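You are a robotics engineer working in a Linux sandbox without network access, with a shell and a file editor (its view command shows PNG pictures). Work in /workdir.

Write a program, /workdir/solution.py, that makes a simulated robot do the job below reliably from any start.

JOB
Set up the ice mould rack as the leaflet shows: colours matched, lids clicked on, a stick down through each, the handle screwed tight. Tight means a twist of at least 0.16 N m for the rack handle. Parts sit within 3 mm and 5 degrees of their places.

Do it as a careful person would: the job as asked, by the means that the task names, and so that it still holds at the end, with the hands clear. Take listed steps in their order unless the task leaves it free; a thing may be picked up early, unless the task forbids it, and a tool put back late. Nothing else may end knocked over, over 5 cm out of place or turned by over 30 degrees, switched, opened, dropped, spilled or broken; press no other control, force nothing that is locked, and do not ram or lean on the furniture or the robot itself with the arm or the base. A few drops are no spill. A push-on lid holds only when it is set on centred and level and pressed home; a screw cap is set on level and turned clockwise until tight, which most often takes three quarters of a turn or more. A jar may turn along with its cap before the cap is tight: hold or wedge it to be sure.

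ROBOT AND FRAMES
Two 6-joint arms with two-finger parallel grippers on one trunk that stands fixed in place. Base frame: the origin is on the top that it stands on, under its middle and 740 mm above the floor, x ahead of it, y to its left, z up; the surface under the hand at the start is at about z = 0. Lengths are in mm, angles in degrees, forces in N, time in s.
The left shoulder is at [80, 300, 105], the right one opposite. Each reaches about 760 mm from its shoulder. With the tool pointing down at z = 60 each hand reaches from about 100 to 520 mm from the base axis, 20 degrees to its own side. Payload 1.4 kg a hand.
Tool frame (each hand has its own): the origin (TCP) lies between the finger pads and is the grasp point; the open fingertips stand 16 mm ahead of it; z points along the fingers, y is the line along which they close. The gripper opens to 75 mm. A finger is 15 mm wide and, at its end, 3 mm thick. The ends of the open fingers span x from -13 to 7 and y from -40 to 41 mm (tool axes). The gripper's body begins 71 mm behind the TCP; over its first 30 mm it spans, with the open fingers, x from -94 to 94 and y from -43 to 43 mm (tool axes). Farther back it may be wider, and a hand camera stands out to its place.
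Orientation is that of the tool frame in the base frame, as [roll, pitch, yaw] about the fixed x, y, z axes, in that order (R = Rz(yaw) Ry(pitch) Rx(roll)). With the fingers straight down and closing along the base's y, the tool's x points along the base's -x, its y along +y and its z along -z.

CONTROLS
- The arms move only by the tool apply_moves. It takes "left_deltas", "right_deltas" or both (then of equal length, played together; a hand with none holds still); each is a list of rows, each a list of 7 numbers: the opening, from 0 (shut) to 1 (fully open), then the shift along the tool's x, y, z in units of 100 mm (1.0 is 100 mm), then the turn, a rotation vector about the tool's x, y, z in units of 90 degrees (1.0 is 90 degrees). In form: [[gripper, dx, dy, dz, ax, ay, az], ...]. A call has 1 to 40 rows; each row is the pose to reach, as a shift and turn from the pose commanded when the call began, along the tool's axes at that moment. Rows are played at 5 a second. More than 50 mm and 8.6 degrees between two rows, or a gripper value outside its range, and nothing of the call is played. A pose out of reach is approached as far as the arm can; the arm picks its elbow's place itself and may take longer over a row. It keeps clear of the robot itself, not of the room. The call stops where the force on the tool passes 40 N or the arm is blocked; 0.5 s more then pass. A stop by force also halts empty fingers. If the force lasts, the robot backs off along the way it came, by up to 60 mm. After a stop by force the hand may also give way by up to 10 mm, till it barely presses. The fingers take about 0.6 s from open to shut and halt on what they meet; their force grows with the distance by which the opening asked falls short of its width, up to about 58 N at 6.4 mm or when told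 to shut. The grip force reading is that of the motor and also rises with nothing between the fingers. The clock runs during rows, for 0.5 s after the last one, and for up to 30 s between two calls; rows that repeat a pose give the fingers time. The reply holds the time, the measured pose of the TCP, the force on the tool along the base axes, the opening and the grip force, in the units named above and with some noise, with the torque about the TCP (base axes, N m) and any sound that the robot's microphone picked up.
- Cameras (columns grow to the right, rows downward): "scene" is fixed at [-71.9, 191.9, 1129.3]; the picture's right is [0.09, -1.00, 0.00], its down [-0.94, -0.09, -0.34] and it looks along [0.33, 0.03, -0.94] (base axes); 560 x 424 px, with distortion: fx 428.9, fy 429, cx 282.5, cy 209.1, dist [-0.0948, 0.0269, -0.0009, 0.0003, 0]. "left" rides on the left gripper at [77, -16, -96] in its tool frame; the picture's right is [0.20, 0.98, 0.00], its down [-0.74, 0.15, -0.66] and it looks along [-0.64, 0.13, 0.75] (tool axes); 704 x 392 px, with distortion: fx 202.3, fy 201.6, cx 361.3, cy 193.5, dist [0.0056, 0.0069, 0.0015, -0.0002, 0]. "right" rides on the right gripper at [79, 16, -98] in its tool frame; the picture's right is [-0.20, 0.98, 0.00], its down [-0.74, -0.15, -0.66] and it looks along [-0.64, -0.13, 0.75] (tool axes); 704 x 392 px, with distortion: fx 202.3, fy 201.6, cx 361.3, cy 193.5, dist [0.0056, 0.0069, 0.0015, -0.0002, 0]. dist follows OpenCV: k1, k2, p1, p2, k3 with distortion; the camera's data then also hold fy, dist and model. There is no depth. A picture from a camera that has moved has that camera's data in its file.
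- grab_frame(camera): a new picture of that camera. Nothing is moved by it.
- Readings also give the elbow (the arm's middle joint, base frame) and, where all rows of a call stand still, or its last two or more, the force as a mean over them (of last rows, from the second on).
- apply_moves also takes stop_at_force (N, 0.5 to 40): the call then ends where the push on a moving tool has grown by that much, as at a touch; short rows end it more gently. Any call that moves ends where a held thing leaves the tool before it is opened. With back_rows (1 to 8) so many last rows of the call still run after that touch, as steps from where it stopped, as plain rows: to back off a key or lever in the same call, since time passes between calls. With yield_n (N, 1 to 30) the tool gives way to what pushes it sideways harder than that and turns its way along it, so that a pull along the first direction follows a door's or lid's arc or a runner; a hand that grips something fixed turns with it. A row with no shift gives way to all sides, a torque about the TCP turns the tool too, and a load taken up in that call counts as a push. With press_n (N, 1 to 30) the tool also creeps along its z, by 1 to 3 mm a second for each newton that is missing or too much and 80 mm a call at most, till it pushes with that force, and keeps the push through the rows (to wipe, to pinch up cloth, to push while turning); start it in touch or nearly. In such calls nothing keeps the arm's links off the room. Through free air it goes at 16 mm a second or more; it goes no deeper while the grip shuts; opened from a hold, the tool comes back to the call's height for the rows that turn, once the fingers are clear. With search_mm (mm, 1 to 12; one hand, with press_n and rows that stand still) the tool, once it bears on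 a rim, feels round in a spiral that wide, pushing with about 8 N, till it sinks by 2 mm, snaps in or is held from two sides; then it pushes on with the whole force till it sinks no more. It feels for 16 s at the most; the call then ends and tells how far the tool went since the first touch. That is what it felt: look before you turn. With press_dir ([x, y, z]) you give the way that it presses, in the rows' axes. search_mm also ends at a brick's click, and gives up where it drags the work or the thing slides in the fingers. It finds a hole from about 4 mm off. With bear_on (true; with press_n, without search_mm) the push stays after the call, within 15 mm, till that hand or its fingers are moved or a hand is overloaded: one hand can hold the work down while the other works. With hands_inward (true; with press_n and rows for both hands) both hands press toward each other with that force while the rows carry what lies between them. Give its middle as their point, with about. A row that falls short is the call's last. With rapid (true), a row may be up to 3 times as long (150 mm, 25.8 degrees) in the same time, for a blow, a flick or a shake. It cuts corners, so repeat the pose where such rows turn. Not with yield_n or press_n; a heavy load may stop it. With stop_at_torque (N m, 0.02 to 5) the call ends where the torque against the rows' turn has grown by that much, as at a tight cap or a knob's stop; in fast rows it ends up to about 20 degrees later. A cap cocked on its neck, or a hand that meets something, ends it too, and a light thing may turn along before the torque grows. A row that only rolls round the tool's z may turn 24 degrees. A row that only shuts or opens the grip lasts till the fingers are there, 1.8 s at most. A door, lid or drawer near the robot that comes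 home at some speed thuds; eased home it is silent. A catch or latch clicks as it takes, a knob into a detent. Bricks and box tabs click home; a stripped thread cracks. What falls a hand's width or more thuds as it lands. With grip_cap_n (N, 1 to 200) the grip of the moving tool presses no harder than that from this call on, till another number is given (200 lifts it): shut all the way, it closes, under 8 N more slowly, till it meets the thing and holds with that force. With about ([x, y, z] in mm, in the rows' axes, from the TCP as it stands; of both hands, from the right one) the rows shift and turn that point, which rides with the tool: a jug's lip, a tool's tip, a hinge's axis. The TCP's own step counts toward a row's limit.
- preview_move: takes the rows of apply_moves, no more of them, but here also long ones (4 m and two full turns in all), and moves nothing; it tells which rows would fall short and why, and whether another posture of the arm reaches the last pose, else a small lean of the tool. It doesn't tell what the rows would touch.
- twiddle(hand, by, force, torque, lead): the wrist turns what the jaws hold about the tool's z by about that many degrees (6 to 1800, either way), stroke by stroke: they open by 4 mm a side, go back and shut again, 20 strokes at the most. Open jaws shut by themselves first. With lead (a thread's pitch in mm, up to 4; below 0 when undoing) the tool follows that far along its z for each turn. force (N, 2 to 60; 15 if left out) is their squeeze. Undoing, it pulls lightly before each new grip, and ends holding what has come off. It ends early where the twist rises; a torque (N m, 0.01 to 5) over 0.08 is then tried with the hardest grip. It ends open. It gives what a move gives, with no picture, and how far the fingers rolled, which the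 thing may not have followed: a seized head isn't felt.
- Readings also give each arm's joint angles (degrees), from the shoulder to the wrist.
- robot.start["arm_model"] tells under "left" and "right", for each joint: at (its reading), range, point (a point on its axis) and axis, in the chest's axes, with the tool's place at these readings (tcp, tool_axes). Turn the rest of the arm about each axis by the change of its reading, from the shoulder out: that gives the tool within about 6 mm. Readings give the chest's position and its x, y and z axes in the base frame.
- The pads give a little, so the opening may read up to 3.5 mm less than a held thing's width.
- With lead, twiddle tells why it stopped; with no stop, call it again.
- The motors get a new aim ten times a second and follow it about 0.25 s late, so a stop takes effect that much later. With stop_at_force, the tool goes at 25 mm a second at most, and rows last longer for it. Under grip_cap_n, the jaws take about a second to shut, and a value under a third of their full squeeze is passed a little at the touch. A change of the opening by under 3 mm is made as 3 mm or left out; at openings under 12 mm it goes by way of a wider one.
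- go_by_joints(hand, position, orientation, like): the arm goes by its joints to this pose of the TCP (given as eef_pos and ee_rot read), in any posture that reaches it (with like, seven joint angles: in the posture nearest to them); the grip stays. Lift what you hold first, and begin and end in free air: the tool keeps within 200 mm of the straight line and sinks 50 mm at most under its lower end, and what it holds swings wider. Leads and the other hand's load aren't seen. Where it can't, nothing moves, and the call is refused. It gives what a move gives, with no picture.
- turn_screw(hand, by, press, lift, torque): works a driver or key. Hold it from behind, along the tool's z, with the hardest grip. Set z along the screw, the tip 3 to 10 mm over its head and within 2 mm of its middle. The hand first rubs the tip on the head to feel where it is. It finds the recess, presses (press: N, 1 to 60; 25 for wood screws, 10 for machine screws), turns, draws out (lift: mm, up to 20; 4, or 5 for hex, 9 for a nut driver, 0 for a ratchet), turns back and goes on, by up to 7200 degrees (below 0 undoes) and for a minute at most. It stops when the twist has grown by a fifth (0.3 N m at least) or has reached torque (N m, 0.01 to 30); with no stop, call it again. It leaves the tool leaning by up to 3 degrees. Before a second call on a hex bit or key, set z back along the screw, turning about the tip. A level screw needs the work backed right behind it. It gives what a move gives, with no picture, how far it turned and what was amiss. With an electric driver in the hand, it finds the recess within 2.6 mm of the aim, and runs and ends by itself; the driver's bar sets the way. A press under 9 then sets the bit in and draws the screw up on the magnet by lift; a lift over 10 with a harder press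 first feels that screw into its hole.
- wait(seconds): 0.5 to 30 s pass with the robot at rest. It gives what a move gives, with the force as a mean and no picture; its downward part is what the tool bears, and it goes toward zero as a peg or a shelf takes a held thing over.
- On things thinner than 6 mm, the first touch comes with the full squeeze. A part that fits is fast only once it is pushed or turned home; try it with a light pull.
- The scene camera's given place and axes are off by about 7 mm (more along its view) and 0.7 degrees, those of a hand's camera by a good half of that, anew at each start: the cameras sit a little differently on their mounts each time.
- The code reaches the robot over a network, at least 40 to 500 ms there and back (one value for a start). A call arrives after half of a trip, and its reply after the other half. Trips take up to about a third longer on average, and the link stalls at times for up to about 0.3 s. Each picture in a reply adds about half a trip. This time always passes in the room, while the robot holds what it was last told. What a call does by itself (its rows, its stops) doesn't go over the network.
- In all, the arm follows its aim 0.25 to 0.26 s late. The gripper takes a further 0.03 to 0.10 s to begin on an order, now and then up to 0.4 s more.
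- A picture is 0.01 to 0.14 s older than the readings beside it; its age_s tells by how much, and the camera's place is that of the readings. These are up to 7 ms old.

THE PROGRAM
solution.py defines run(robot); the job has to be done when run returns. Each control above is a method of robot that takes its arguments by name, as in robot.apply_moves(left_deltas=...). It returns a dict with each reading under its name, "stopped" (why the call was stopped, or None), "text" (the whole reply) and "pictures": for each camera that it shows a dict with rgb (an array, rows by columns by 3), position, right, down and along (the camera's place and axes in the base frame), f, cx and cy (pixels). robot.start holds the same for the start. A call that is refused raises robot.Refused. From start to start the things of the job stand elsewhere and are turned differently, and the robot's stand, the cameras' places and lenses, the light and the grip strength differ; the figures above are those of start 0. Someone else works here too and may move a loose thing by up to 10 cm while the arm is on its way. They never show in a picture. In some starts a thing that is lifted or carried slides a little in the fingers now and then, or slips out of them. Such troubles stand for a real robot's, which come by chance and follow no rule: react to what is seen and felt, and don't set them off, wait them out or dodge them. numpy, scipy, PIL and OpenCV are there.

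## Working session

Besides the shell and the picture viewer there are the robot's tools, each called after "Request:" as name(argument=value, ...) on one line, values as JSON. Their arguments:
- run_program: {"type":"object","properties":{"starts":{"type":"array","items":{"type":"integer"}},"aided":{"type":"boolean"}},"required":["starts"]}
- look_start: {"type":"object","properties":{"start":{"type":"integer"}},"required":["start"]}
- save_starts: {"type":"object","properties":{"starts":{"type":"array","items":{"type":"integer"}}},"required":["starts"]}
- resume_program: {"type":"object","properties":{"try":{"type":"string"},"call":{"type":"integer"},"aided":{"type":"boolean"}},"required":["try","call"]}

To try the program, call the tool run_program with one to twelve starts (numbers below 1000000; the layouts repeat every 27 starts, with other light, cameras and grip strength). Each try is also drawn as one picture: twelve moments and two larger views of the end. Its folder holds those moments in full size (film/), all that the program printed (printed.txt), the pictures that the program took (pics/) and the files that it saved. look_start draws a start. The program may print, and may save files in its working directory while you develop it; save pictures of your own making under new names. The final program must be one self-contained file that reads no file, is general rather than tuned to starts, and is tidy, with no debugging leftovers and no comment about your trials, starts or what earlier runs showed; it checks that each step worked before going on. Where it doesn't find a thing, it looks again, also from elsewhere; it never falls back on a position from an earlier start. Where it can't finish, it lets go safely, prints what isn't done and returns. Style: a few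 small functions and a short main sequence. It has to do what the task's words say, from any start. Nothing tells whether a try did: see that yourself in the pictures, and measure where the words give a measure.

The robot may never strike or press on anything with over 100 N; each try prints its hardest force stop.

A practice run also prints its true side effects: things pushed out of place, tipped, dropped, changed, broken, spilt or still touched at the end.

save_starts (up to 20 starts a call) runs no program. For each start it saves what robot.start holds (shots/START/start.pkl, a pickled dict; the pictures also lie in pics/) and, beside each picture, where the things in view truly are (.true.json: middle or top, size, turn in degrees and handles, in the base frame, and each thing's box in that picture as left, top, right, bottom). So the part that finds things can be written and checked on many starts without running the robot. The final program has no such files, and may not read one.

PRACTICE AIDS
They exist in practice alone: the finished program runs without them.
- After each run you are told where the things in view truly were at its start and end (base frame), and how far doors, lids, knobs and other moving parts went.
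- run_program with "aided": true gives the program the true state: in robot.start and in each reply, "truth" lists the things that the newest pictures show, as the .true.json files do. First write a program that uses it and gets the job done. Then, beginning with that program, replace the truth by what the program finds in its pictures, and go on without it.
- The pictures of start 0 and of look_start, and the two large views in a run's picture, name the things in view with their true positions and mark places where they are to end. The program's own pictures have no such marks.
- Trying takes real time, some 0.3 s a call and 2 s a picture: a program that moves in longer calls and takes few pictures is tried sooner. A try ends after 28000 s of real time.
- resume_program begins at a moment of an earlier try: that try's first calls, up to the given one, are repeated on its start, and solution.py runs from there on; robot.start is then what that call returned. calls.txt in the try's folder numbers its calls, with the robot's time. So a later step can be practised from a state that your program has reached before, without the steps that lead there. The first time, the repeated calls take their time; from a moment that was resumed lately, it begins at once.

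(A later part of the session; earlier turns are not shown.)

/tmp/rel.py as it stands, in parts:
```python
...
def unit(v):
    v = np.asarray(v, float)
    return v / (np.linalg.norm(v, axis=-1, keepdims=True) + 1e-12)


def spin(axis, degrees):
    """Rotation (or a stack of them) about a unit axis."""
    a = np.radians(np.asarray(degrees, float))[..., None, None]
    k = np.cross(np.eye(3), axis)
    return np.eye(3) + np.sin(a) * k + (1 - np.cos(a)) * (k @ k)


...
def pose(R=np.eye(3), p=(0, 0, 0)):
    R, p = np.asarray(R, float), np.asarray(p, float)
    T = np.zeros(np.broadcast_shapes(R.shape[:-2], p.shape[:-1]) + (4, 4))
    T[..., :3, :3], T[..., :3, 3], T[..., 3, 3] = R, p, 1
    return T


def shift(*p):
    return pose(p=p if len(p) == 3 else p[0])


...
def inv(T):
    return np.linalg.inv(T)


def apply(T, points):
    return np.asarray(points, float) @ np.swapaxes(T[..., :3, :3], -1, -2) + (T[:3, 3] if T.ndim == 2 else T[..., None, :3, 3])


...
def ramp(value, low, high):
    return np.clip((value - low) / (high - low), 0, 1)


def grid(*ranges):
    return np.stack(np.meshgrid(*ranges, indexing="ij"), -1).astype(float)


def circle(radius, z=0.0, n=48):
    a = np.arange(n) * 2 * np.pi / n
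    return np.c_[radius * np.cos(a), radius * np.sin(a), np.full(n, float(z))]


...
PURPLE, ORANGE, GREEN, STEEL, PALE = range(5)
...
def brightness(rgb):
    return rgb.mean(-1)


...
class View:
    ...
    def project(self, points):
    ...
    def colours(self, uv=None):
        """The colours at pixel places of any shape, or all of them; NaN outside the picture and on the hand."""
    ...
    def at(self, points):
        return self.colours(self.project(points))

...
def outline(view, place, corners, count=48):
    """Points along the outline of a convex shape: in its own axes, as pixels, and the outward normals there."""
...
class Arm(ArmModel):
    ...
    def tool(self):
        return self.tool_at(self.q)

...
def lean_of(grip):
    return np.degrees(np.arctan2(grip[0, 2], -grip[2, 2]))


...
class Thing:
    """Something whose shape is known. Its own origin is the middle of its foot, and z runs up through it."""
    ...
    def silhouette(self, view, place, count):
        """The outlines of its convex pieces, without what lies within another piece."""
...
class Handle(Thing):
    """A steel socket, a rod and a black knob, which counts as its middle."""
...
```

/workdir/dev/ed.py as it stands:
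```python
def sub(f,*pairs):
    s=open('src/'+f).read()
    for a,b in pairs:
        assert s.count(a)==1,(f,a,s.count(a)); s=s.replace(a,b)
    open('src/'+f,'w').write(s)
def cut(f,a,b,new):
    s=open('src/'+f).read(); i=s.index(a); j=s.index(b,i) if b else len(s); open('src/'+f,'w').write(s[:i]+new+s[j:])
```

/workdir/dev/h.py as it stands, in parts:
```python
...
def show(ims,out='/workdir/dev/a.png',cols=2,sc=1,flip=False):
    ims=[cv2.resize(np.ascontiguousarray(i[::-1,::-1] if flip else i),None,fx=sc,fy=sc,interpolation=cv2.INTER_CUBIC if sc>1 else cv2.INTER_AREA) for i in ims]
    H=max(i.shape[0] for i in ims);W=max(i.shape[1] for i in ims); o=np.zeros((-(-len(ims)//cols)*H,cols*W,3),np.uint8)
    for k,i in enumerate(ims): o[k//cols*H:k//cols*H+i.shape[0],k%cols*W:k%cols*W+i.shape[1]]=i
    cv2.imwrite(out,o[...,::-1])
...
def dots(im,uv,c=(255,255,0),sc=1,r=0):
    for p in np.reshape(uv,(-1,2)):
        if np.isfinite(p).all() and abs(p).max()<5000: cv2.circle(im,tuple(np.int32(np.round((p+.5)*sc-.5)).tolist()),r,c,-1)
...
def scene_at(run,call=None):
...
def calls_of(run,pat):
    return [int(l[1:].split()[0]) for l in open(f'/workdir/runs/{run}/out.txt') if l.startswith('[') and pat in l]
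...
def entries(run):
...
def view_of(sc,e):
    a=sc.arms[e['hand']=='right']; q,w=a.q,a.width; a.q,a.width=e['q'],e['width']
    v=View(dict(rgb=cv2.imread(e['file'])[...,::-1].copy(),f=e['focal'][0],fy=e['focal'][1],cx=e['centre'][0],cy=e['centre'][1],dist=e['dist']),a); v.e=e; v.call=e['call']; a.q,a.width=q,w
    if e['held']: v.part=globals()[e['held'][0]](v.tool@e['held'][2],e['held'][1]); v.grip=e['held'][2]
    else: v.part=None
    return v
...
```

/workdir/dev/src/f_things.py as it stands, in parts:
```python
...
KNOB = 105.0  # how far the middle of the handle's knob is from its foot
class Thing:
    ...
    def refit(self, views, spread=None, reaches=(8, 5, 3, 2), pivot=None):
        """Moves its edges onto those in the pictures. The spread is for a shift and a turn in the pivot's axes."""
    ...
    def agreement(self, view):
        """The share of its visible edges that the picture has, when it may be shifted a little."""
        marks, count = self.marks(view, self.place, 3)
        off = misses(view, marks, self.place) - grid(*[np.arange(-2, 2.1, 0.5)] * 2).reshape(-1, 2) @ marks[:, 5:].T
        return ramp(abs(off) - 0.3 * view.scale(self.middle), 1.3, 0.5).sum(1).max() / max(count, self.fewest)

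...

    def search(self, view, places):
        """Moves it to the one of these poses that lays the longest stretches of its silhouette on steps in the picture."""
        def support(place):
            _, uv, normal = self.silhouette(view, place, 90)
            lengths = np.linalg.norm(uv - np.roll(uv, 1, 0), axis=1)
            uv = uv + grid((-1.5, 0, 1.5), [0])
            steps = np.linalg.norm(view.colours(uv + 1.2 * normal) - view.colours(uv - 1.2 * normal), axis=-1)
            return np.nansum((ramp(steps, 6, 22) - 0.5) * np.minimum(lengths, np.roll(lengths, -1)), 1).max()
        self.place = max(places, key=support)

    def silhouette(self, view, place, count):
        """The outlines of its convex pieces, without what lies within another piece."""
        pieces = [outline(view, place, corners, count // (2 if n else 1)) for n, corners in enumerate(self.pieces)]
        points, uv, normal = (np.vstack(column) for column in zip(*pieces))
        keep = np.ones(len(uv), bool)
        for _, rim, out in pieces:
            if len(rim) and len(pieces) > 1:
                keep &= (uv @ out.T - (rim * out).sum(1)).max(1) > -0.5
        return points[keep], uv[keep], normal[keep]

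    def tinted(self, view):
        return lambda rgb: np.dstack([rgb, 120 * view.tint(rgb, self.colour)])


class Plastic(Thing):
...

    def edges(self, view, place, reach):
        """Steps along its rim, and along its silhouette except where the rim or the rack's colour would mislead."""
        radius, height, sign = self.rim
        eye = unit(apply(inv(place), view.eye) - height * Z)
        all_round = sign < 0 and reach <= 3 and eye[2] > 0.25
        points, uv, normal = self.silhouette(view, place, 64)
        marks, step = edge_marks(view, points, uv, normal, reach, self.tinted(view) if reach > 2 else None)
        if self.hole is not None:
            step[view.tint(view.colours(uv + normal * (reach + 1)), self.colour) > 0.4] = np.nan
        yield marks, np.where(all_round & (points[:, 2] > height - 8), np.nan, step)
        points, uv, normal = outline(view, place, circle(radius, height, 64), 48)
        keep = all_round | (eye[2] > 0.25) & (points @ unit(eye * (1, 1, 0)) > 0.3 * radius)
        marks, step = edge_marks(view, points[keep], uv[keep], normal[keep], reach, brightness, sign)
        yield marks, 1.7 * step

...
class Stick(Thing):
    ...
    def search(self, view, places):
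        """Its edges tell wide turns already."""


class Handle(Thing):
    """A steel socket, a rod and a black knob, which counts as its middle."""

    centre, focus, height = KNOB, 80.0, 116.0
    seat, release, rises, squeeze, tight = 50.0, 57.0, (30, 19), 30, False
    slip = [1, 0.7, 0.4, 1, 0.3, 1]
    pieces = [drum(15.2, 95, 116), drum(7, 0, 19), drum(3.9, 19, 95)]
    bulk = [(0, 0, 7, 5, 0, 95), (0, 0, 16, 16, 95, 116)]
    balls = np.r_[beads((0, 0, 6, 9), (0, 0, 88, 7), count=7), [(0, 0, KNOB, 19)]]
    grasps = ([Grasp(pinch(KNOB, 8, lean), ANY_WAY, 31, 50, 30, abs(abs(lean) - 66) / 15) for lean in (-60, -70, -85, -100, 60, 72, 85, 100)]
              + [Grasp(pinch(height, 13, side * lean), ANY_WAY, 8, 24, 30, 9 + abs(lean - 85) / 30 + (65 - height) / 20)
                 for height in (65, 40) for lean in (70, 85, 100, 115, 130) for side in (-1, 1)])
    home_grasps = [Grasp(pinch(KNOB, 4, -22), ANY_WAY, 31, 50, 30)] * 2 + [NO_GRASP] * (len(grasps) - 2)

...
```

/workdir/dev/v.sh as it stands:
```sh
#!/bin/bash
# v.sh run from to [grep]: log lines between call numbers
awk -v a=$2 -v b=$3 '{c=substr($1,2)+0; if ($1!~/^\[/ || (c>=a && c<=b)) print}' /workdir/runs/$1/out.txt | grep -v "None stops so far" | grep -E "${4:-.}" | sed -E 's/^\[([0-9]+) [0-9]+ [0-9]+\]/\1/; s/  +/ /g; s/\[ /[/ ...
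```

```bash
cd /workdir/dev; W=130 ./v.sh 037_start155 686 1200 "landed|on stud|TROUB|fitted|found|PLACED|turn|rack near" | head -60; cat t104.py; ls ../runs/037_start155 | grep -v cp; W=130 ./v.sh 037_start155 0 560 "PLACED|TROUB|slot|>>"
```

```text
686 rack near [0.2 0.1 0. -0. 0. -0.1] 0.76
694 landed 41.53 4.97 [-0.2 0.2 7.2]
697 rack near [-0.5 -0.2 0. -0. 0. -0.1] 0.78
705 on stud 49.81 
706 TROUBLE the handle did not go in
725 found -28.00 [4.6 -0. -5.6]
725 fitted -27.56 [4.8 -0.6 -5.6] [53.4 -0.9 87.5]
729 rack near [-0.1 -0.4 0. -0. -0. -0.3] 0.81
734 landed 47.94 -1.44 [-0.2 -0.2 7.9]
737 rack near [0.1 0.2 0. -0. -0. -0. ] 0.80
744 on stud 50.92 
745 TROUBLE the handle did not go in
750 rack near [0.6 0.1 0. -0. -0. 0.3] 0.78
756 landed 45.96 0.54 [0.4 0.3 5.5]
759 rack near [-0.4 -0.7 0. -0. 0. -0.3] 0.82
772 on stud 47.24 
773 TROUBLE the handle did not go in
778 rack near [0.7 0. 0. -0. 0. -0. ] 0.84
787 landed 65.10 -18.60 [3.4 -1.5 9.4]
791 rack near [-1.6 -2.3 -0. -0. 0. -0. ] 0.76
800 on stud 71.58 
801 TROUBLE the handle did not go in
815 found -78.00 [-3.5 -0.3 5.8]
815 fitted -78.70 [-3.6 0.5 5.6] [99.4 2. 26.1]
856 found -22.00 [0.7 0. 2.6]
856 fitted -23.06 [-0. 0.1 2.1] [41.1 -0.8 98.7]
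860 rack near [1.3 0.3 0. -0. 0. 0.1] 0.82
866 landed 43.23 3.27 [-0.1 0.1 8.7]
869 rack near [-0.2 -1. 0. -0. 0. -0.3] 0.81
876 on stud 61.93 
877 TROUBLE the handle did not go in
882 rack near [0.6 0.2 0. -0. 0. 0.3] 0.80
889 landed 45.58 0.92 [-0.7 0. 6.4]
892 rack near [0.1 -0.7 0. -0. 0. -0.1] 0.78
904 on stud 48.89 
905 TROUBLE the handle did not go in
924 found -36.00 [2.6 -0.3 -6.3]
924 fitted -34.83 [3.9 -0.1 -5.8] [63.9 -0.6 80.4]
928 rack near [0.1 0.3 0. 0. -0. -0.1] 0.81
937 landed 46.15 0.35 [-1.1 1.3 4. ]
940 rack near [0.1 -0.4 0. 0. -0. -0.1] 0.82
947 on stud 55.40 
954 turn 80 0.03 0.73 [0.8 4.7 -0.8] [0.1 -0.1 7.3] 30.40
970 turn 224 0.08 0.54 [0.9 2.7 -0.5] [-1.4 -0.5 6.1] 30.40
986 turn 368 0.03 1.00 [0.8 1.6 -0.3] [-1.9 0.1 7.3] 30.00
1002 turn 512 0.08 0.60 [0.8 2.1 0.1] [-0.8 -0.3 6.3] 30.00
1018 turn 656 0.06 0.93 [0.7 2. 0.4] [-1.5 1.4 7.2] 30.00
1034 turn 800 0.08 0.87 [1. 2.2 -0.2] [-3. 1.7 5.1] 30.00
1050 turn 944 0.05 0.33 [0.8 2.4 -0.4] [-1.9 -0.5 4.6] 30.00
1066 turn 1088 0.05 0.32 [1.3 3. -0.1] [-2.2 0.6 7.1] 30.00
1082 turn 1232 0.05 0.52 [1.3 2.8 0.6] [-2.1 1.2 5.9] 30.00
1098 turn 1376 0.12 0.42 [1. 2.7 0.7] [-3.3 -0.5 5.6] 30.00
1106 turn 1424 0.18 1.60 [-1.6 1. 1.4] [-0.5 -0.8 8. ] 30.00
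1108 turn 1428 0.18 1.67 [-0.9 1.2 -0.1] [-2.7 -0.6 10.2] 30.00
1109 turn 1430 0.17 1.92 [-1.7 1.2 1.4] [0.6 -0.1 8.1] 30.00
1110 turn 1432 0.19 1.83 [-1.2 1. -0.4] [-1.1 0. 9.2] 30.00
1111 turn 1434 0.22 2.13 [-1.7 1.3 1.6] [0.8 -0.3 8.5] 30.00
1112 turn 1436 0.20 1.68 [-0.8 0.8 -0.5] [-1.8 -0.8 9.3] 30.00
1113 turn 1438 0.29 2.08 [-1.9 2. 1.6] [-0.2 -0.8 9. ] 30.00
1114 turn 1440 0.30 2.18 [-1. 1.7 -0.7] [-1.5 -0.8 8.9] 30.00
from h import *
run=sys.argv[1]; ims=[]
for c in map(int,sys.argv[2:]):
    sc,v=before(run,c); th=[sc.rack]+list(sc.seated(Lid).values())+([v.part] if v.part else [])
    for t in th: t.others=Obstacles(sc.solids(t, *[a.held for a in sc.arms]))
    ims.append(overlay(v,th,2,(v.tool[:3,3]+v.tool[:3,2]*60,380,300),False))
show(ims)
calls.txt
film
film.png
out.txt
pics
printed.txt
solution.py
views.pkl
103 PLACED orange mould 3 [0.7 0.7 1.8 -0. 0.1 0. ] 0.98 
136 PLACED orange mould 2 [-0.3 -0.1 0.6 -0.2 -0.1 -0. ] 1.00 
160 PLACED green mould 5 [-1.4 0.3 2.3 0.2 -0.3 -0. ] 1.00 
185 PLACED green mould 4 [-0.3 0.9 1.3 -0.5 -0.1 0. ] 1.00 
194 TROUBLE the handle seemed to be gone
215 PLACED purple mould 0 [1.6 -0.9 0.7 -0. 0.3 0. ] 1.00 
242 PLACED purple mould 1 [0.3 0.4 2.4 0. 0.1 0. ] 1.00 
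264 >> apply_moves None heard: snap
269 PLACED purple lid 1 [0.6 -0.6 1.6 0.2 -0. 0. ] 0.88 
291 >> apply_moves None heard: snap
296 PLACED green lid 5 [1.2 1.9 2.2 -0.4 0.3 0. ] 0.88 
321 >> apply_moves None heard: snap
326 PLACED orange lid 3 [-1.3 -0.6 1.8 0.6 -0.3 0. ] 0.88 
348 >> apply_moves None heard: snap
353 PLACED purple lid 0 [0.1 1. 1. 0.2 -0.6 -0. ] 0.87 
376 >> apply_moves None heard: snap
381 PLACED green lid 4 [-1.4 0.6 2. 0.8 0.2 0. ] 0.87 
404 >> apply_moves None heard: snap
409 PLACED orange lid 2 [1.8 0. 0.5 0.5 0.1 0. ] 0.89 
424 slot [0.3 0.5 25.5] 0.68
440 PLACED stick 2 [-0.1 0.1 -0. -0.3 -0.1 0. ] 1.00 
453 slot [0.9 0.2 25.5] 0.40
470 PLACED stick 0 [0.2 0.7 0. 0.3 -0.1 -0. ] 1.00 
485 slot [0.8 0. 25.5] 0.59
501 PLACED stick 3 [0.7 0. 0. 0. -0.3 0. ] 1.00 
515 slot [0.1 -0.3 25.6] 0.74
531 PLACED stick 4 [0.2 -0.7 -0. 0.1 0. -0. ] 1.00 
547 slot [2.3 -0.4 25.6] 1.18
```

```bash
cd /workdir/dev; python3 t104.py 037_start155 672 697 737 759 778 940
```

```text
(no output)
```

View /workdir/dev/a.png

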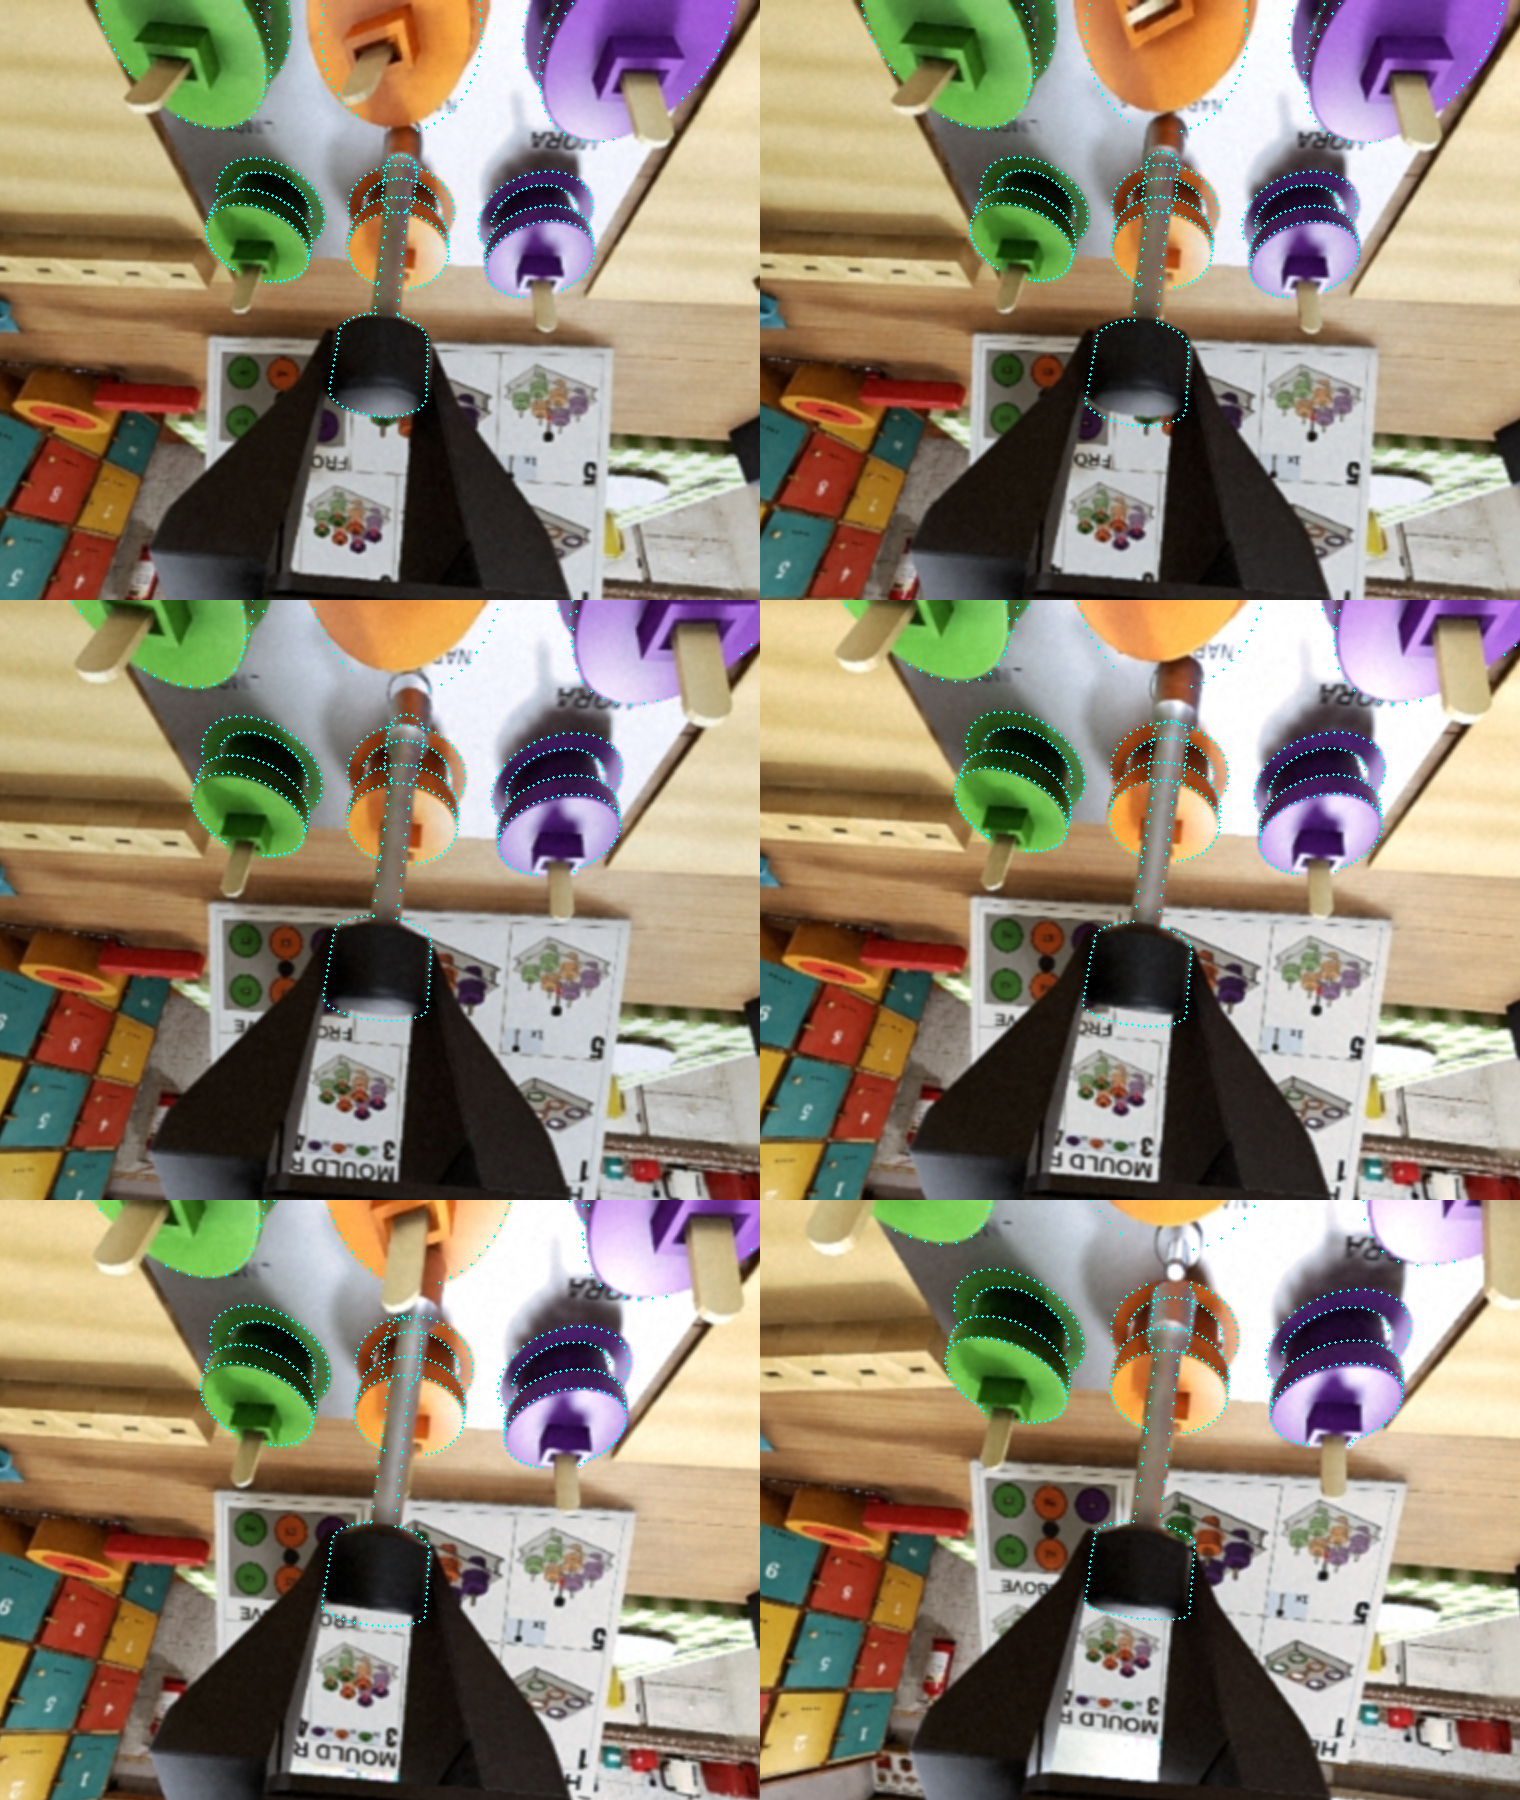

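```bash
cd /workdir/dev; sed -n 80,120p h.py; cat > t110.py <<'E'
from h import *
ims=[]
for run in sorted(glob.glob('/workdir/runs/037_*')):
    run=os.path.basename(run); E=entries(run)
    cs=calls_of(run,'fitted')[:2]; es=[e for e in E if e['held'] and e['held'][0]=='Handle']
    if not cs: continue
    sc=scene_at(run,cs[0])
    k=[i for i,e in enumerate(es) if e['call']==cs[0]][0]
    for i in range(k,min(k+4,len(es))):
        e=es[i]; v=view_of(sc,e); g=es[min(i+1,len(es)-1)]['held'][2]
        h=Handle(v.tool@g,STEEL); c=v.project(apply(h.place,15*Z)); 
        x,y=np.int32(c); im=cv2.resize(v.pixels[y-28:y+28,x-20:x+20,:3].copy(),None,fx=4,fy=4,interpolation=cv2.INTER_CUBIC)
        dots(im,h.silhouette(v,h.place,40)[1]-(x-20,y-28),(0,255,255),4)
        cv2.putText(im,f'{run[-3:]} {e["call"]} {lean_of(g):.0f}',(2,12),0,.45,(255,0,0),1); ims.append(im)
show(ims,cols=8)
E
python3 t110.py
```

```text
    return v
def views_at(run,*calls):
    sc=scene_at(run,calls[0]); return sc,[view_of(sc,e) for e in entries(run) if e['call'] in calls]
def overlay(v,things,sc=3,box=None,marks=True):
    im=big(v,sc)
    for t in things:
        for m,step in t.edges(v,t.place,3):
            if not len(m): continue
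            hid=t.hidden(v,apply(t.place,m[:,:3])); dots(im,v.project(apply(t.place,m[~hid,:3])),(0,255,255),sc,1)
            if marks: dots(im,m[(step>9)&~hid,3:5],(255,0,0),sc,1)
    if box is not None:
        c=np.nan_to_num(v.project(box[0]),nan=200); w,h=box[1:]; x=int(np.clip(c[0]-w/2,0,704-w)); y=int(np.clip(c[1]-h/2,0,392-h)); im=im[y*sc:(y+h)*sc,x*sc:(x+w)*sc]
    return im
```

View /workdir/dev/a.png

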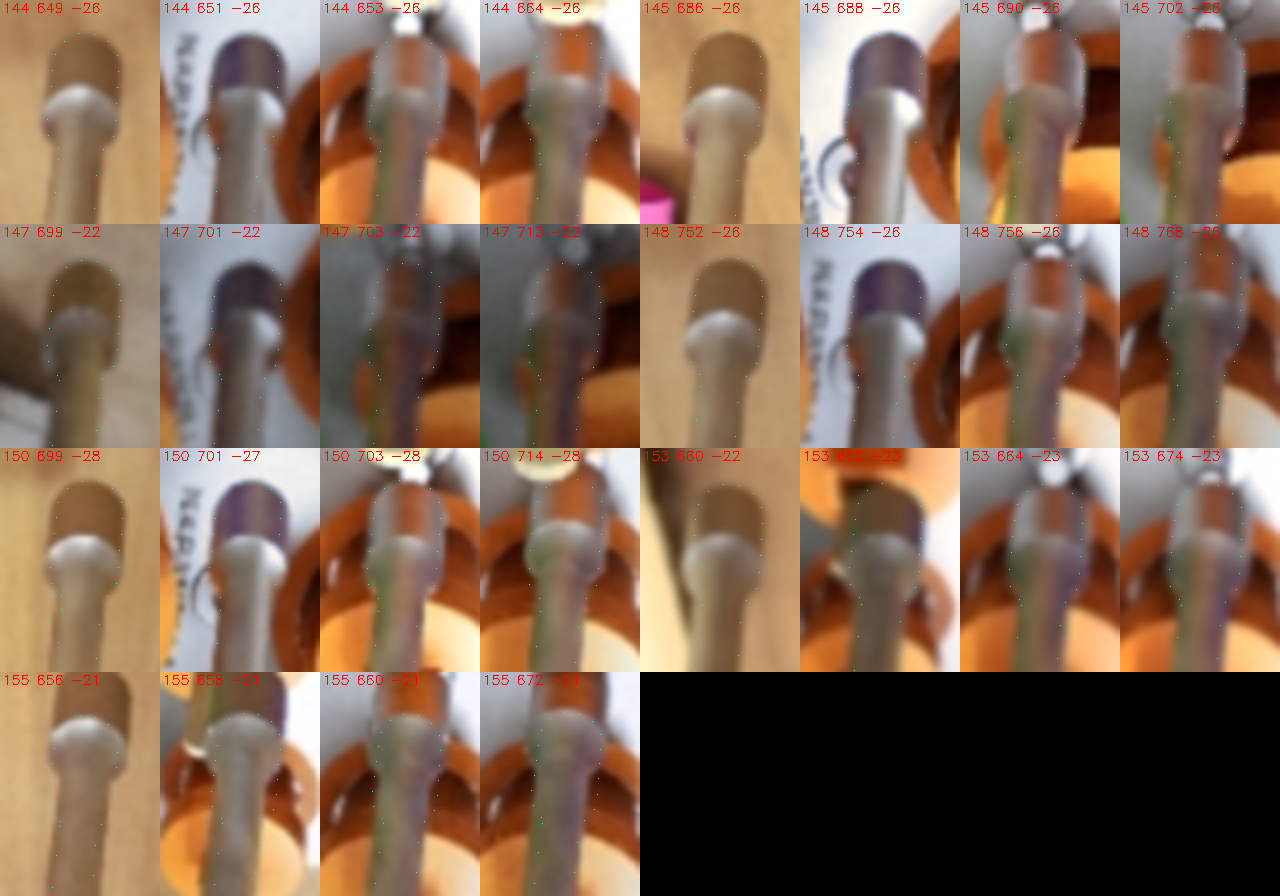

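```bash
cd /workdir/dev; cp -r src src_v11; cat > /tmp/e.py <<'E'
from ed import *
sub('f_things.py',('''    def edges(self, view, place, reach):
        points, uv, normal = self.silhouette(view, place, 60)
''','''    def silhouette(self, view, place, count):
        """With the far rim of the socket's shoulder, which shows against any background, while the socket's side mirrors that."""
        rim = outline(view, place, circle(7, 19), count // 2)
        far = rim[2] @ unit(np.subtract(*view.project(apply(place, [0 * Z, 19 * Z])))) > 0.2
        return [np.r_[outer, inner[far]] for outer, inner in zip(super().silhouette(view, place, count), rim)]

    def edges(self, view, place, reach):
        points, uv, normal = self.silhouette(view, place, 60)
'''))
E
PYTHONPATH=. python3 /tmp/e.py; cat > t111.py <<'E'
from h import *
def support(self,view,place):
    _, uv, normal = self.silhouette(view, place, 90)
    lengths = np.linalg.norm(uv - np.roll(uv, 1, 0), axis=1)
    uv = uv + grid((-1.5, 0, 1.5), [0])
    steps = np.linalg.norm(view.colours(uv + 1.2 * normal) - view.colours(uv - 1.2 * normal), axis=-1)
    return np.nansum((ramp(steps, 6, 22) - 0.5) * np.minimum(lengths, np.roll(lengths, -1)), 1).max()
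for run in sorted(glob.glob('/workdir/runs/03[67]_*')):
    run=os.path.basename(run)
    if not os.path.exists(f'/workdir/runs/{run}/views.pkl'): continue
    cs=calls_of(run,'fitted')[:2]
    if not cs: continue
    E=entries(run); es=[e for e in E if e['held'] and e['held'][0]=='Handle']
    sc=scene_at(run,cs[0])
    k=[i for i,e in enumerate(es) if e['call']==cs[0]][0]
    e=es[k]; v=view_of(sc,e); g=es[k+1]['held'][2]; h=Handle(v.tool@g,STEEL); knob=apply(g,KNOB*Z)
    for cls in (Thing,Handle):
        class H(Handle): silhouette=cls.silhouette
        h=H(v.tool@g,STEEL)
        s=np.array([[support(h,v,v.tool@shift(knob+x*X)@pose(spin(Y,a))@shift(-knob)@g) for a in range(-12,13,1)] for x in (-3,0,3)]).max(0)
        print(run,cls.__name__[:2],s.argmax()-12,np.int32(s-s.max()))
E
python3 t111.py
```

```text
037_start144 Th 0 [-37 -30 -31 -27 -14  -7  -4 -18 -25 -22 -18  -8   0  -4 -14 -20 -26 -34 -43 -50 -53 -49 -59 -69 -80]
037_start144 Ha 0 [-44 -38 -41 -34 -21 -13 -11 -26 -34 -18 -19  -3   0   0 -10 -19 -35 -46 -55 -61 -62 -49 -54 -72 -94]
037_start145 Th 0 [-33 -33 -25 -33 -27 -29 -25 -31 -31 -27 -19 -10   0 -13 -18 -32 -44 -40 -44 -46 -50 -48 -59 -67 -72]
037_start145 Ha 0 [-40 -41 -35 -40 -35 -34 -27 -35 -37 -33 -19 -10   0 -10 -13 -37 -57 -53 -57 -56 -47 -42 -59 -83 -88]
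037_start147 Th -1 [-41 -35 -29 -22 -22 -31 -28 -12 -19 -13 -14   0  -7 -14 -28 -36 -34 -37 -44 -48 -46 -41 -49 -47 -44]
037_start147 Ha -1 [-43 -37 -30 -23 -25 -34 -33 -18 -23 -17 -15   0 -11 -10 -20 -34 -40 -43 -45 -38 -35 -44 -57 -61 -57]
037_start148 Th 0 [-60 -49 -42 -34 -33 -33 -22 -27 -34 -31 -29 -11   0  -8 -27 -32 -29 -25 -21 -21 -20 -25 -42 -63 -71]
037_start148 Ha 0 [-72 -63 -53 -46 -45 -46 -31 -38 -45 -34 -27  -9   0  -6 -23 -30 -36 -37 -33 -31 -28 -20 -37 -68 -67]
037_start150 Th 1 [-57 -50 -52 -34 -35 -18 -10 -20 -21 -27 -32 -20  -3   0  -9 -17 -23 -28 -33 -40 -39 -60 -69 -69 -73]
037_start150 Ha 1 [-69 -64 -66 -44 -45 -27 -19 -32 -32 -28 -33 -21  -7   0  -7 -17 -34 -41 -48 -54 -52 -69 -69 -83 -83]
037_start153 Th 0 [-57 -50 -43 -26 -20 -31 -24 -20 -27 -28 -21 -10   0  -8 -15 -18 -24 -28 -31 -35 -38 -37 -38 -48 -45]
037_start153 Ha 0 [-65 -59 -49 -33 -27 -38 -33 -30 -35 -30 -21 -12   0  -8 -15 -23 -33 -39 -40 -40 -38 -40 -50 -68 -64]
037_start155 Th 7 [-68 -62 -59 -50 -42 -33 -28 -20  -8  -1  -6 -13 -14 -24 -31 -34 -28 -19  -2   0 -18 -29 -25 -36 -48]
037_start155 Ha 7 [-77 -71 -67 -57 -49 -40 -36 -28 -14  -8 -13 -21 -24 -35 -42 -40 -30 -17  -1   0 -15 -25 -22 -47 -58]
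```

```bash
cd /workdir/dev; cat > t111.py <<'E'
from h import *
def support(self,view,place,signed):
    points, uv, normal = Thing.silhouette(self,view, place, 90)
    lengths = np.linalg.norm(uv - np.roll(uv, 1, 0), axis=1)
    uv = uv + grid((-1.5, 0, 1.5), [0])
    steps = np.linalg.norm(view.colours(uv + 1.2 * normal) - view.colours(uv - 1.2 * normal), axis=-1)
    s=np.nansum((ramp(steps, 6, 22) - 0.5) * np.minimum(lengths, np.roll(lengths, -1)), 1).max()
    if signed:
        eye=unit(apply(inv(place),view.eye)*(1,1,0))
        shoulder,side,beyond=brightness(view.at(apply(place,np.array([[19],[10],[-6]])[:,None]*Z+np.array([5.3,7,7])[:,None,None]*(spin(Z,np.array([-30,0,30]))@eye)))).mean(1)
        s+=30*ramp(min(shoulder,beyond)/(side+1),0.95,1.15)
    return s
for run in sorted(glob.glob('/workdir/runs/03*_*')):
    run=os.path.basename(run)
    if not os.path.exists(f'/workdir/runs/{run}/views.pkl') or not os.path.exists(f'/workdir/runs/{run}/out.txt'): continue
    for c in calls_of(run,'fitted')[:4]:
      try:
        E=entries(run); es=[e for e in E if e['held'] and e['held'][0]=='Handle']
        sc=scene_at(run,c)
        k=[i for i,e in enumerate(es) if e['call']==c][0]
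        e=es[k]; v=view_of(sc,e); g=es[k+1]['held'][2]; h=Handle(v.tool@g,STEEL); knob=apply(g,KNOB*Z)
      except Exception as ex: continue
      t=f'{run} {c} {lean_of(g):.0f}'
      for signed in (0,1):
        s=np.array([[support(h,v,v.tool@shift(knob+x*X)@pose(spin(Y,a))@shift(-knob)@g,signed) for a in range(-14,15,1)] for x in (-3,0,3)]).max(0)
        b=np.nanargmax(s); t+=f' | {b-14} margin {s[b]-np.nanmax(s[abs(np.arange(29)-b)>3]):.0f}'
      print(t)
E
python3 t111.py
```

```text
032_start132 721 -25 | 1 margin 12 | 1 margin 34
032_start134 707 -29 | -6 margin 1 | -2 margin 14
032_start135 681 -24 | 0 margin 18 | 0 margin 48
032_start136 837 -27 | 3 margin 6 | 3 margin 6
032_start139 838 -23 | 0 margin 28 | 0 margin 50
032_start141 678 -26 | 0 margin 27 | 0 margin 31
032_start142 727 -29 | 1 margin 5 | 1 margin 5
032_start143 828 -30 | -9 margin 0 | 0 margin 13
032_start143 885 -27 | 3 margin 4 | 3 margin 4
035_start119 672 -32 | 2 margin 1 | 2 margin 8
035_start119 737 -29 | -1 margin 12 | -2 margin 31
035_start126 678 -25 | 1 margin 24 | 1 margin 45
035_start129 690 -24 | -1 margin 32 | -1 margin 57
035_start131 677 -26 | 0 margin 15 | 0 margin 37
035_start133 670 -28 | 0 margin 15 | 0 margin 45
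035_start137 718 -27 | -6 margin 0 | 0 margin 28
035_start139 672 -22 | 0 margin 26 | 0 margin 55
035_start141 654 -25 | -2 margin 19 | -2 margin 26
035_start141 719 -33 | 0 margin 12 | 0 margin 35
035_start141 797 -19 | 0 margin 19 | 0 margin 34
035_start142 718 -24 | 0 margin 18 | 0 margin 33
037_start144 649 -26 | 0 margin 4 | 0 margin 34
037_start145 686 -26 | 0 margin 25 | 0 margin 37
037_start147 699 -22 | -1 margin 13 | -1 margin 38
037_start148 752 -26 | 0 margin 20 | 0 margin 50
037_start148 815 -35 | 0 margin 22 | 0 margin 42
037_start150 699 -28 | 1 margin 11 | 1 margin 35
037_start150 759 -34 | -1 margin 7 | -1 margin 7
037_start153 660 -22 | 0 margin 21 | 0 margin 50
037_start155 656 -21 | 7 margin 2 | 7 margin 20
037_start155 725 -28 | 0 margin 33 | 0 margin 44
037_start155 815 -79 | 0 margin 4 | -13 margin nan
037_start155 856 -23 | 0 margin 38 | 0 margin 56/workdir/dev/t111.py:26: RuntimeWarning: All-NaN slice encountered
  b=np.nanargmax(s); t+=f' | {b-14} margin {s[b]-np.nanmax(s[abs(np.arange(29)-b)>3]):.0f}'
```

```bash
cd /workdir/dev; for r in /workdir/runs/03[57]_*; do b=$(basename $r); c=$(grep -m1 "fitted" $r/out.txt | sed -E 's/^\[([0-9]+).*/\1/'); [ -n "$c" ] && echo "$b: $(./v.sh $b $c 9999 'landed|on stud' | awk '{if ($2=="landed") printf "L%s ", $4; else printf "S%s; ", $4}')"; done
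```

```text
035_start119: L6.17 S52.38; L3.31 S61.85; L-1.99 S56.18; 
035_start126: L2.28 S55.48; 
035_start129: L2.32 S54.70; 
035_start131: L1.72 S55.32; 
035_start133: L1.74 S54.92; 
035_start137: L1.97 S54.67; 
035_start139: L-0.24 S55.62; 
035_start141: L-1.77 S63.68; L-0.98 S51.00; L1.91 S62.03; L1.74 S60.50; L-2.96 S55.30; 
035_start142: L0.67 S63.23; L-0.32 S55.97; 
037_start144: L3.14 S61.84; L1.19 S54.52; 
037_start145: L2.71 S54.88; 
037_start147: L-1.31 S55.53; 
037_start148: L2.87 S62.03; L1.06 S62.53; L0.66 S54.45; 
037_start150: L2.96 S61.60; L0.64 S71.28; L-0.41 S54.35; 
037_start153: L2.18 S55.08; 
037_start155: L-0.76 S49.54; L4.97 S49.81; L-1.44 S50.92; L0.54 S47.24; L-18.60 S71.58; L3.27 S61.93; L0.92 S48.89; L0.35 S55.40; 
```

```bash
cd /workdir/dev; cat > /tmp/e.py <<'E'
from ed import *
cut('f_things.py','    def search(self, view, places):\n        """Moves it to the one','    def silhouette(self, view, place, count):\n        """The outlines','''    def search(self, view, places):
        self.place = max(places, key=lambda place: self.support(view, place))

    def support(self, view, place):
        """How much more of its silhouette would lie on steps in the picture than not, in pixels."""
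        _, uv, normal = self.silhouette(view, place, 90)
        lengths = np.linalg.norm(uv - np.roll(uv, 1, 0), axis=1)
        uv = uv + grid((-1.5, 0, 1.5), [0])
        steps = np.linalg.norm(view.colours(uv + 1.2 * normal) - view.colours(uv - 1.2 * normal), axis=-1)
        return np.nansum((ramp(steps, 6, 22) - 0.5) * np.minimum(lengths, np.roll(lengths, -1)), 1).max()

''')
sub('f_things.py',('''    def edges(self, view, place, reach):
        points, uv, normal = self.silhouette(view, place, 60)
        for some, feature in ((points[:, 2] > 94, None), (points[:, 2] <= 94, self.tinted(view))):
''','''    def support(self, view, place):
        """More where the socket's side is darker than its shoulder and than what lies beyond it."""
        facing = spin(Z, np.array([-30, 0, 30])) @ unit(apply(inv(place), view.eye) * (1, 1, 0))
        shoulder, side, beyond = (brightness(view.at(apply(place, radius * facing + z * Z))).mean() for radius, z in ((5.3, 19), (7, 10), (7, -6)))
        return super().support(view, place) + 30 * np.nan_to_num(ramp(np.minimum(shoulder, beyond) / (side + 1), 0.95, 1.15))

    def edges(self, view, place, reach):
        points, uv, normal = self.silhouette(view, place, 60)
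        rod = (points[:, 2] > 19.5) & (points[:, 2] < 94)
        for some, feature in ((~rod, None), (rod, self.tinted(view))):
'''),("slip = [1, 0.7, 0.4, 1, 0.3, 1]","slip = [1, 0.7, 0.4, 1, 1, 1]"))
E
PYTHONPATH=. python3 /tmp/e.py; cat > t112.py <<'E'
from h import *
ims=[]
for run in sorted(glob.glob('/workdir/runs/03[57]_*')):
    run=os.path.basename(run)
    cs=calls_of(run,'fitted')[:1]
    if not cs or run=='037_start155': continue
    E=entries(run); es=[e for e in E if e['held'] and e['held'][0]=='Handle']
    sc=scene_at(run,cs[0])
    k=[i for i,e in enumerate(es) if e['call']==cs[0]][0]; g=es[k+1]['held'][2]; t=run
    for i in range(k,min(k+4,len(es))):
        e=es[i]; v=view_of(sc,e)
        h=Handle(v.tool@g,STEEL); h.refit([v],h.slip,(8,5,3,2) if i>k else (3,2,2),v.tool); g2=inv(v.tool)@h.place; t+=f' | {(g2-g)[:3,3].round(1)} {h.agreement(v):.2f}'; g=g2
        c=v.project(apply(h.place,15*Z)); 
        x,y=np.int32(c); im=cv2.resize(v.pixels[y-24:y+20,x-16:x+16,:3].copy(),None,fx=4,fy=4,interpolation=cv2.INTER_CUBIC)
        dots(im,h.silhouette(v,h.place,40)[1]-(x-16,y-24),(0,255,255),4,1)
        cv2.putText(im,f'{run[-3:]} {e["call"]} {lean_of(g):.0f}',(2,12),0,.45,(255,0,0),1); ims.append(im)
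    print(t)
show(ims,cols=12)
E
python3 t112.py
```

```text
035_start119 | [ 0.6 -0.2 -0.7] 0.42 | [ 0.3 -1.2 -0.2] 0.52 | [ 0.7  1.9 -0.4] 0.41 | [-0.7  0.2  0. ] 0.43
035_start126 | [ 1.9  0.2 -0.7] 0.74 | [ 0.3 -1.  -0.1] 0.68 | [ 0.4  0.8 -0.4] 0.68 | [ 0.1  0.1 -0. ] 0.64
035_start129 | [ 1.5 -0.1 -0.8] 0.65 | [ 0.5 -1.  -0.3] 0.69 | [ 0.2  1.9 -0.3] 0.66 | [ 0.7 -0.8 -0.5] 0.63
035_start131 | [ 0.7  0.1 -0.5] 0.58 | [ 1.6 -0.8 -0.3] 0.69 | [ 0.6  0.8 -0.6] 0.64 | [ 1.1  0.1 -0.7] 0.64
035_start133 | [ 2.  -0.2 -1. ] 0.72 | [-0.2 -1.   0.2] 0.70 | [-0.8  1.1  0.4] 0.66 | [ 1.4 -0.2 -0.7] 0.71
035_start137 | [ 2.  -0.6 -1. ] 0.66 | [ 0.2  0.5 -0. ] 0.70 | [-0.7  1.2  0.2] 0.59 | [ 1.1  0.4 -0.7] 0.65
035_start139 | [ 1.9 -0.4 -0.8] 0.71 | [ 0.1 -0.1  0.3] 0.63 | [0.1 1.2 0.2] 0.54 | [ 1.4 -0.1 -0.8] 0.52
035_start141 | [ 1.2 -0.5 -0.3] 0.60 | [ 0.3 -1.   0.1] 0.62 | [ 0.3  1.2 -0.3] 0.62 | [ 5.1 -1.1 -3. ] 0.74
035_start142 | [ 1.8 -0.4 -0.7] 0.73 | [-0.2 -0.4 -0. ] 0.63 | [ 1.1  1.3 -0.6] 0.68 | [ 0.3 -0.1 -0. ] 0.66
037_start144 | [ 1.7  0.2 -1. ] 0.69 | [ 0.5 -1.2 -0.4] 0.69 | [ 0.5  1.1 -0.6] 0.60 | [ 3.1  0.1 -2.2] 0.60
037_start145 | [ 1.9  0.1 -0.9] 0.69 | [ 0.2 -0.7 -0.1] 0.68 | [ 0.4  1.5 -0.2] 0.66 | [ 0.1  0.6 -0. ] 0.69
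037_start147 | [ 1.  -0.3 -0.6] 0.66 | [ 0.7 -0.6  0.1] 0.61 | [ 0.7  1.2 -0.1] 0.56 | [-0.7 -0.2  0.3] 0.51
037_start148 | [ 1.2  0.7 -0.7] 0.65 | [ 0.6 -1.7 -0.4] 0.67 | [ 0.7  1.2 -0.7] 0.65 | [ 3.1  0.8 -2.1] 0.59
037_start150 | [ 0.8 -0.  -0.7] 0.61 | [ 1.  -1.5 -0.9] 0.65 | [ 0.7  0.5 -0.4] 0.56 | [ 3.5  1.  -2.6] 0.49
037_start153 | [ 1.9  0.1 -0.6] 0.65 | [ 0.4 -1.  -0.5] 0.56 | [0.1 1.1 0. ] 0.57 | [ 0.5 -1.3 -0.2] 0.63
```

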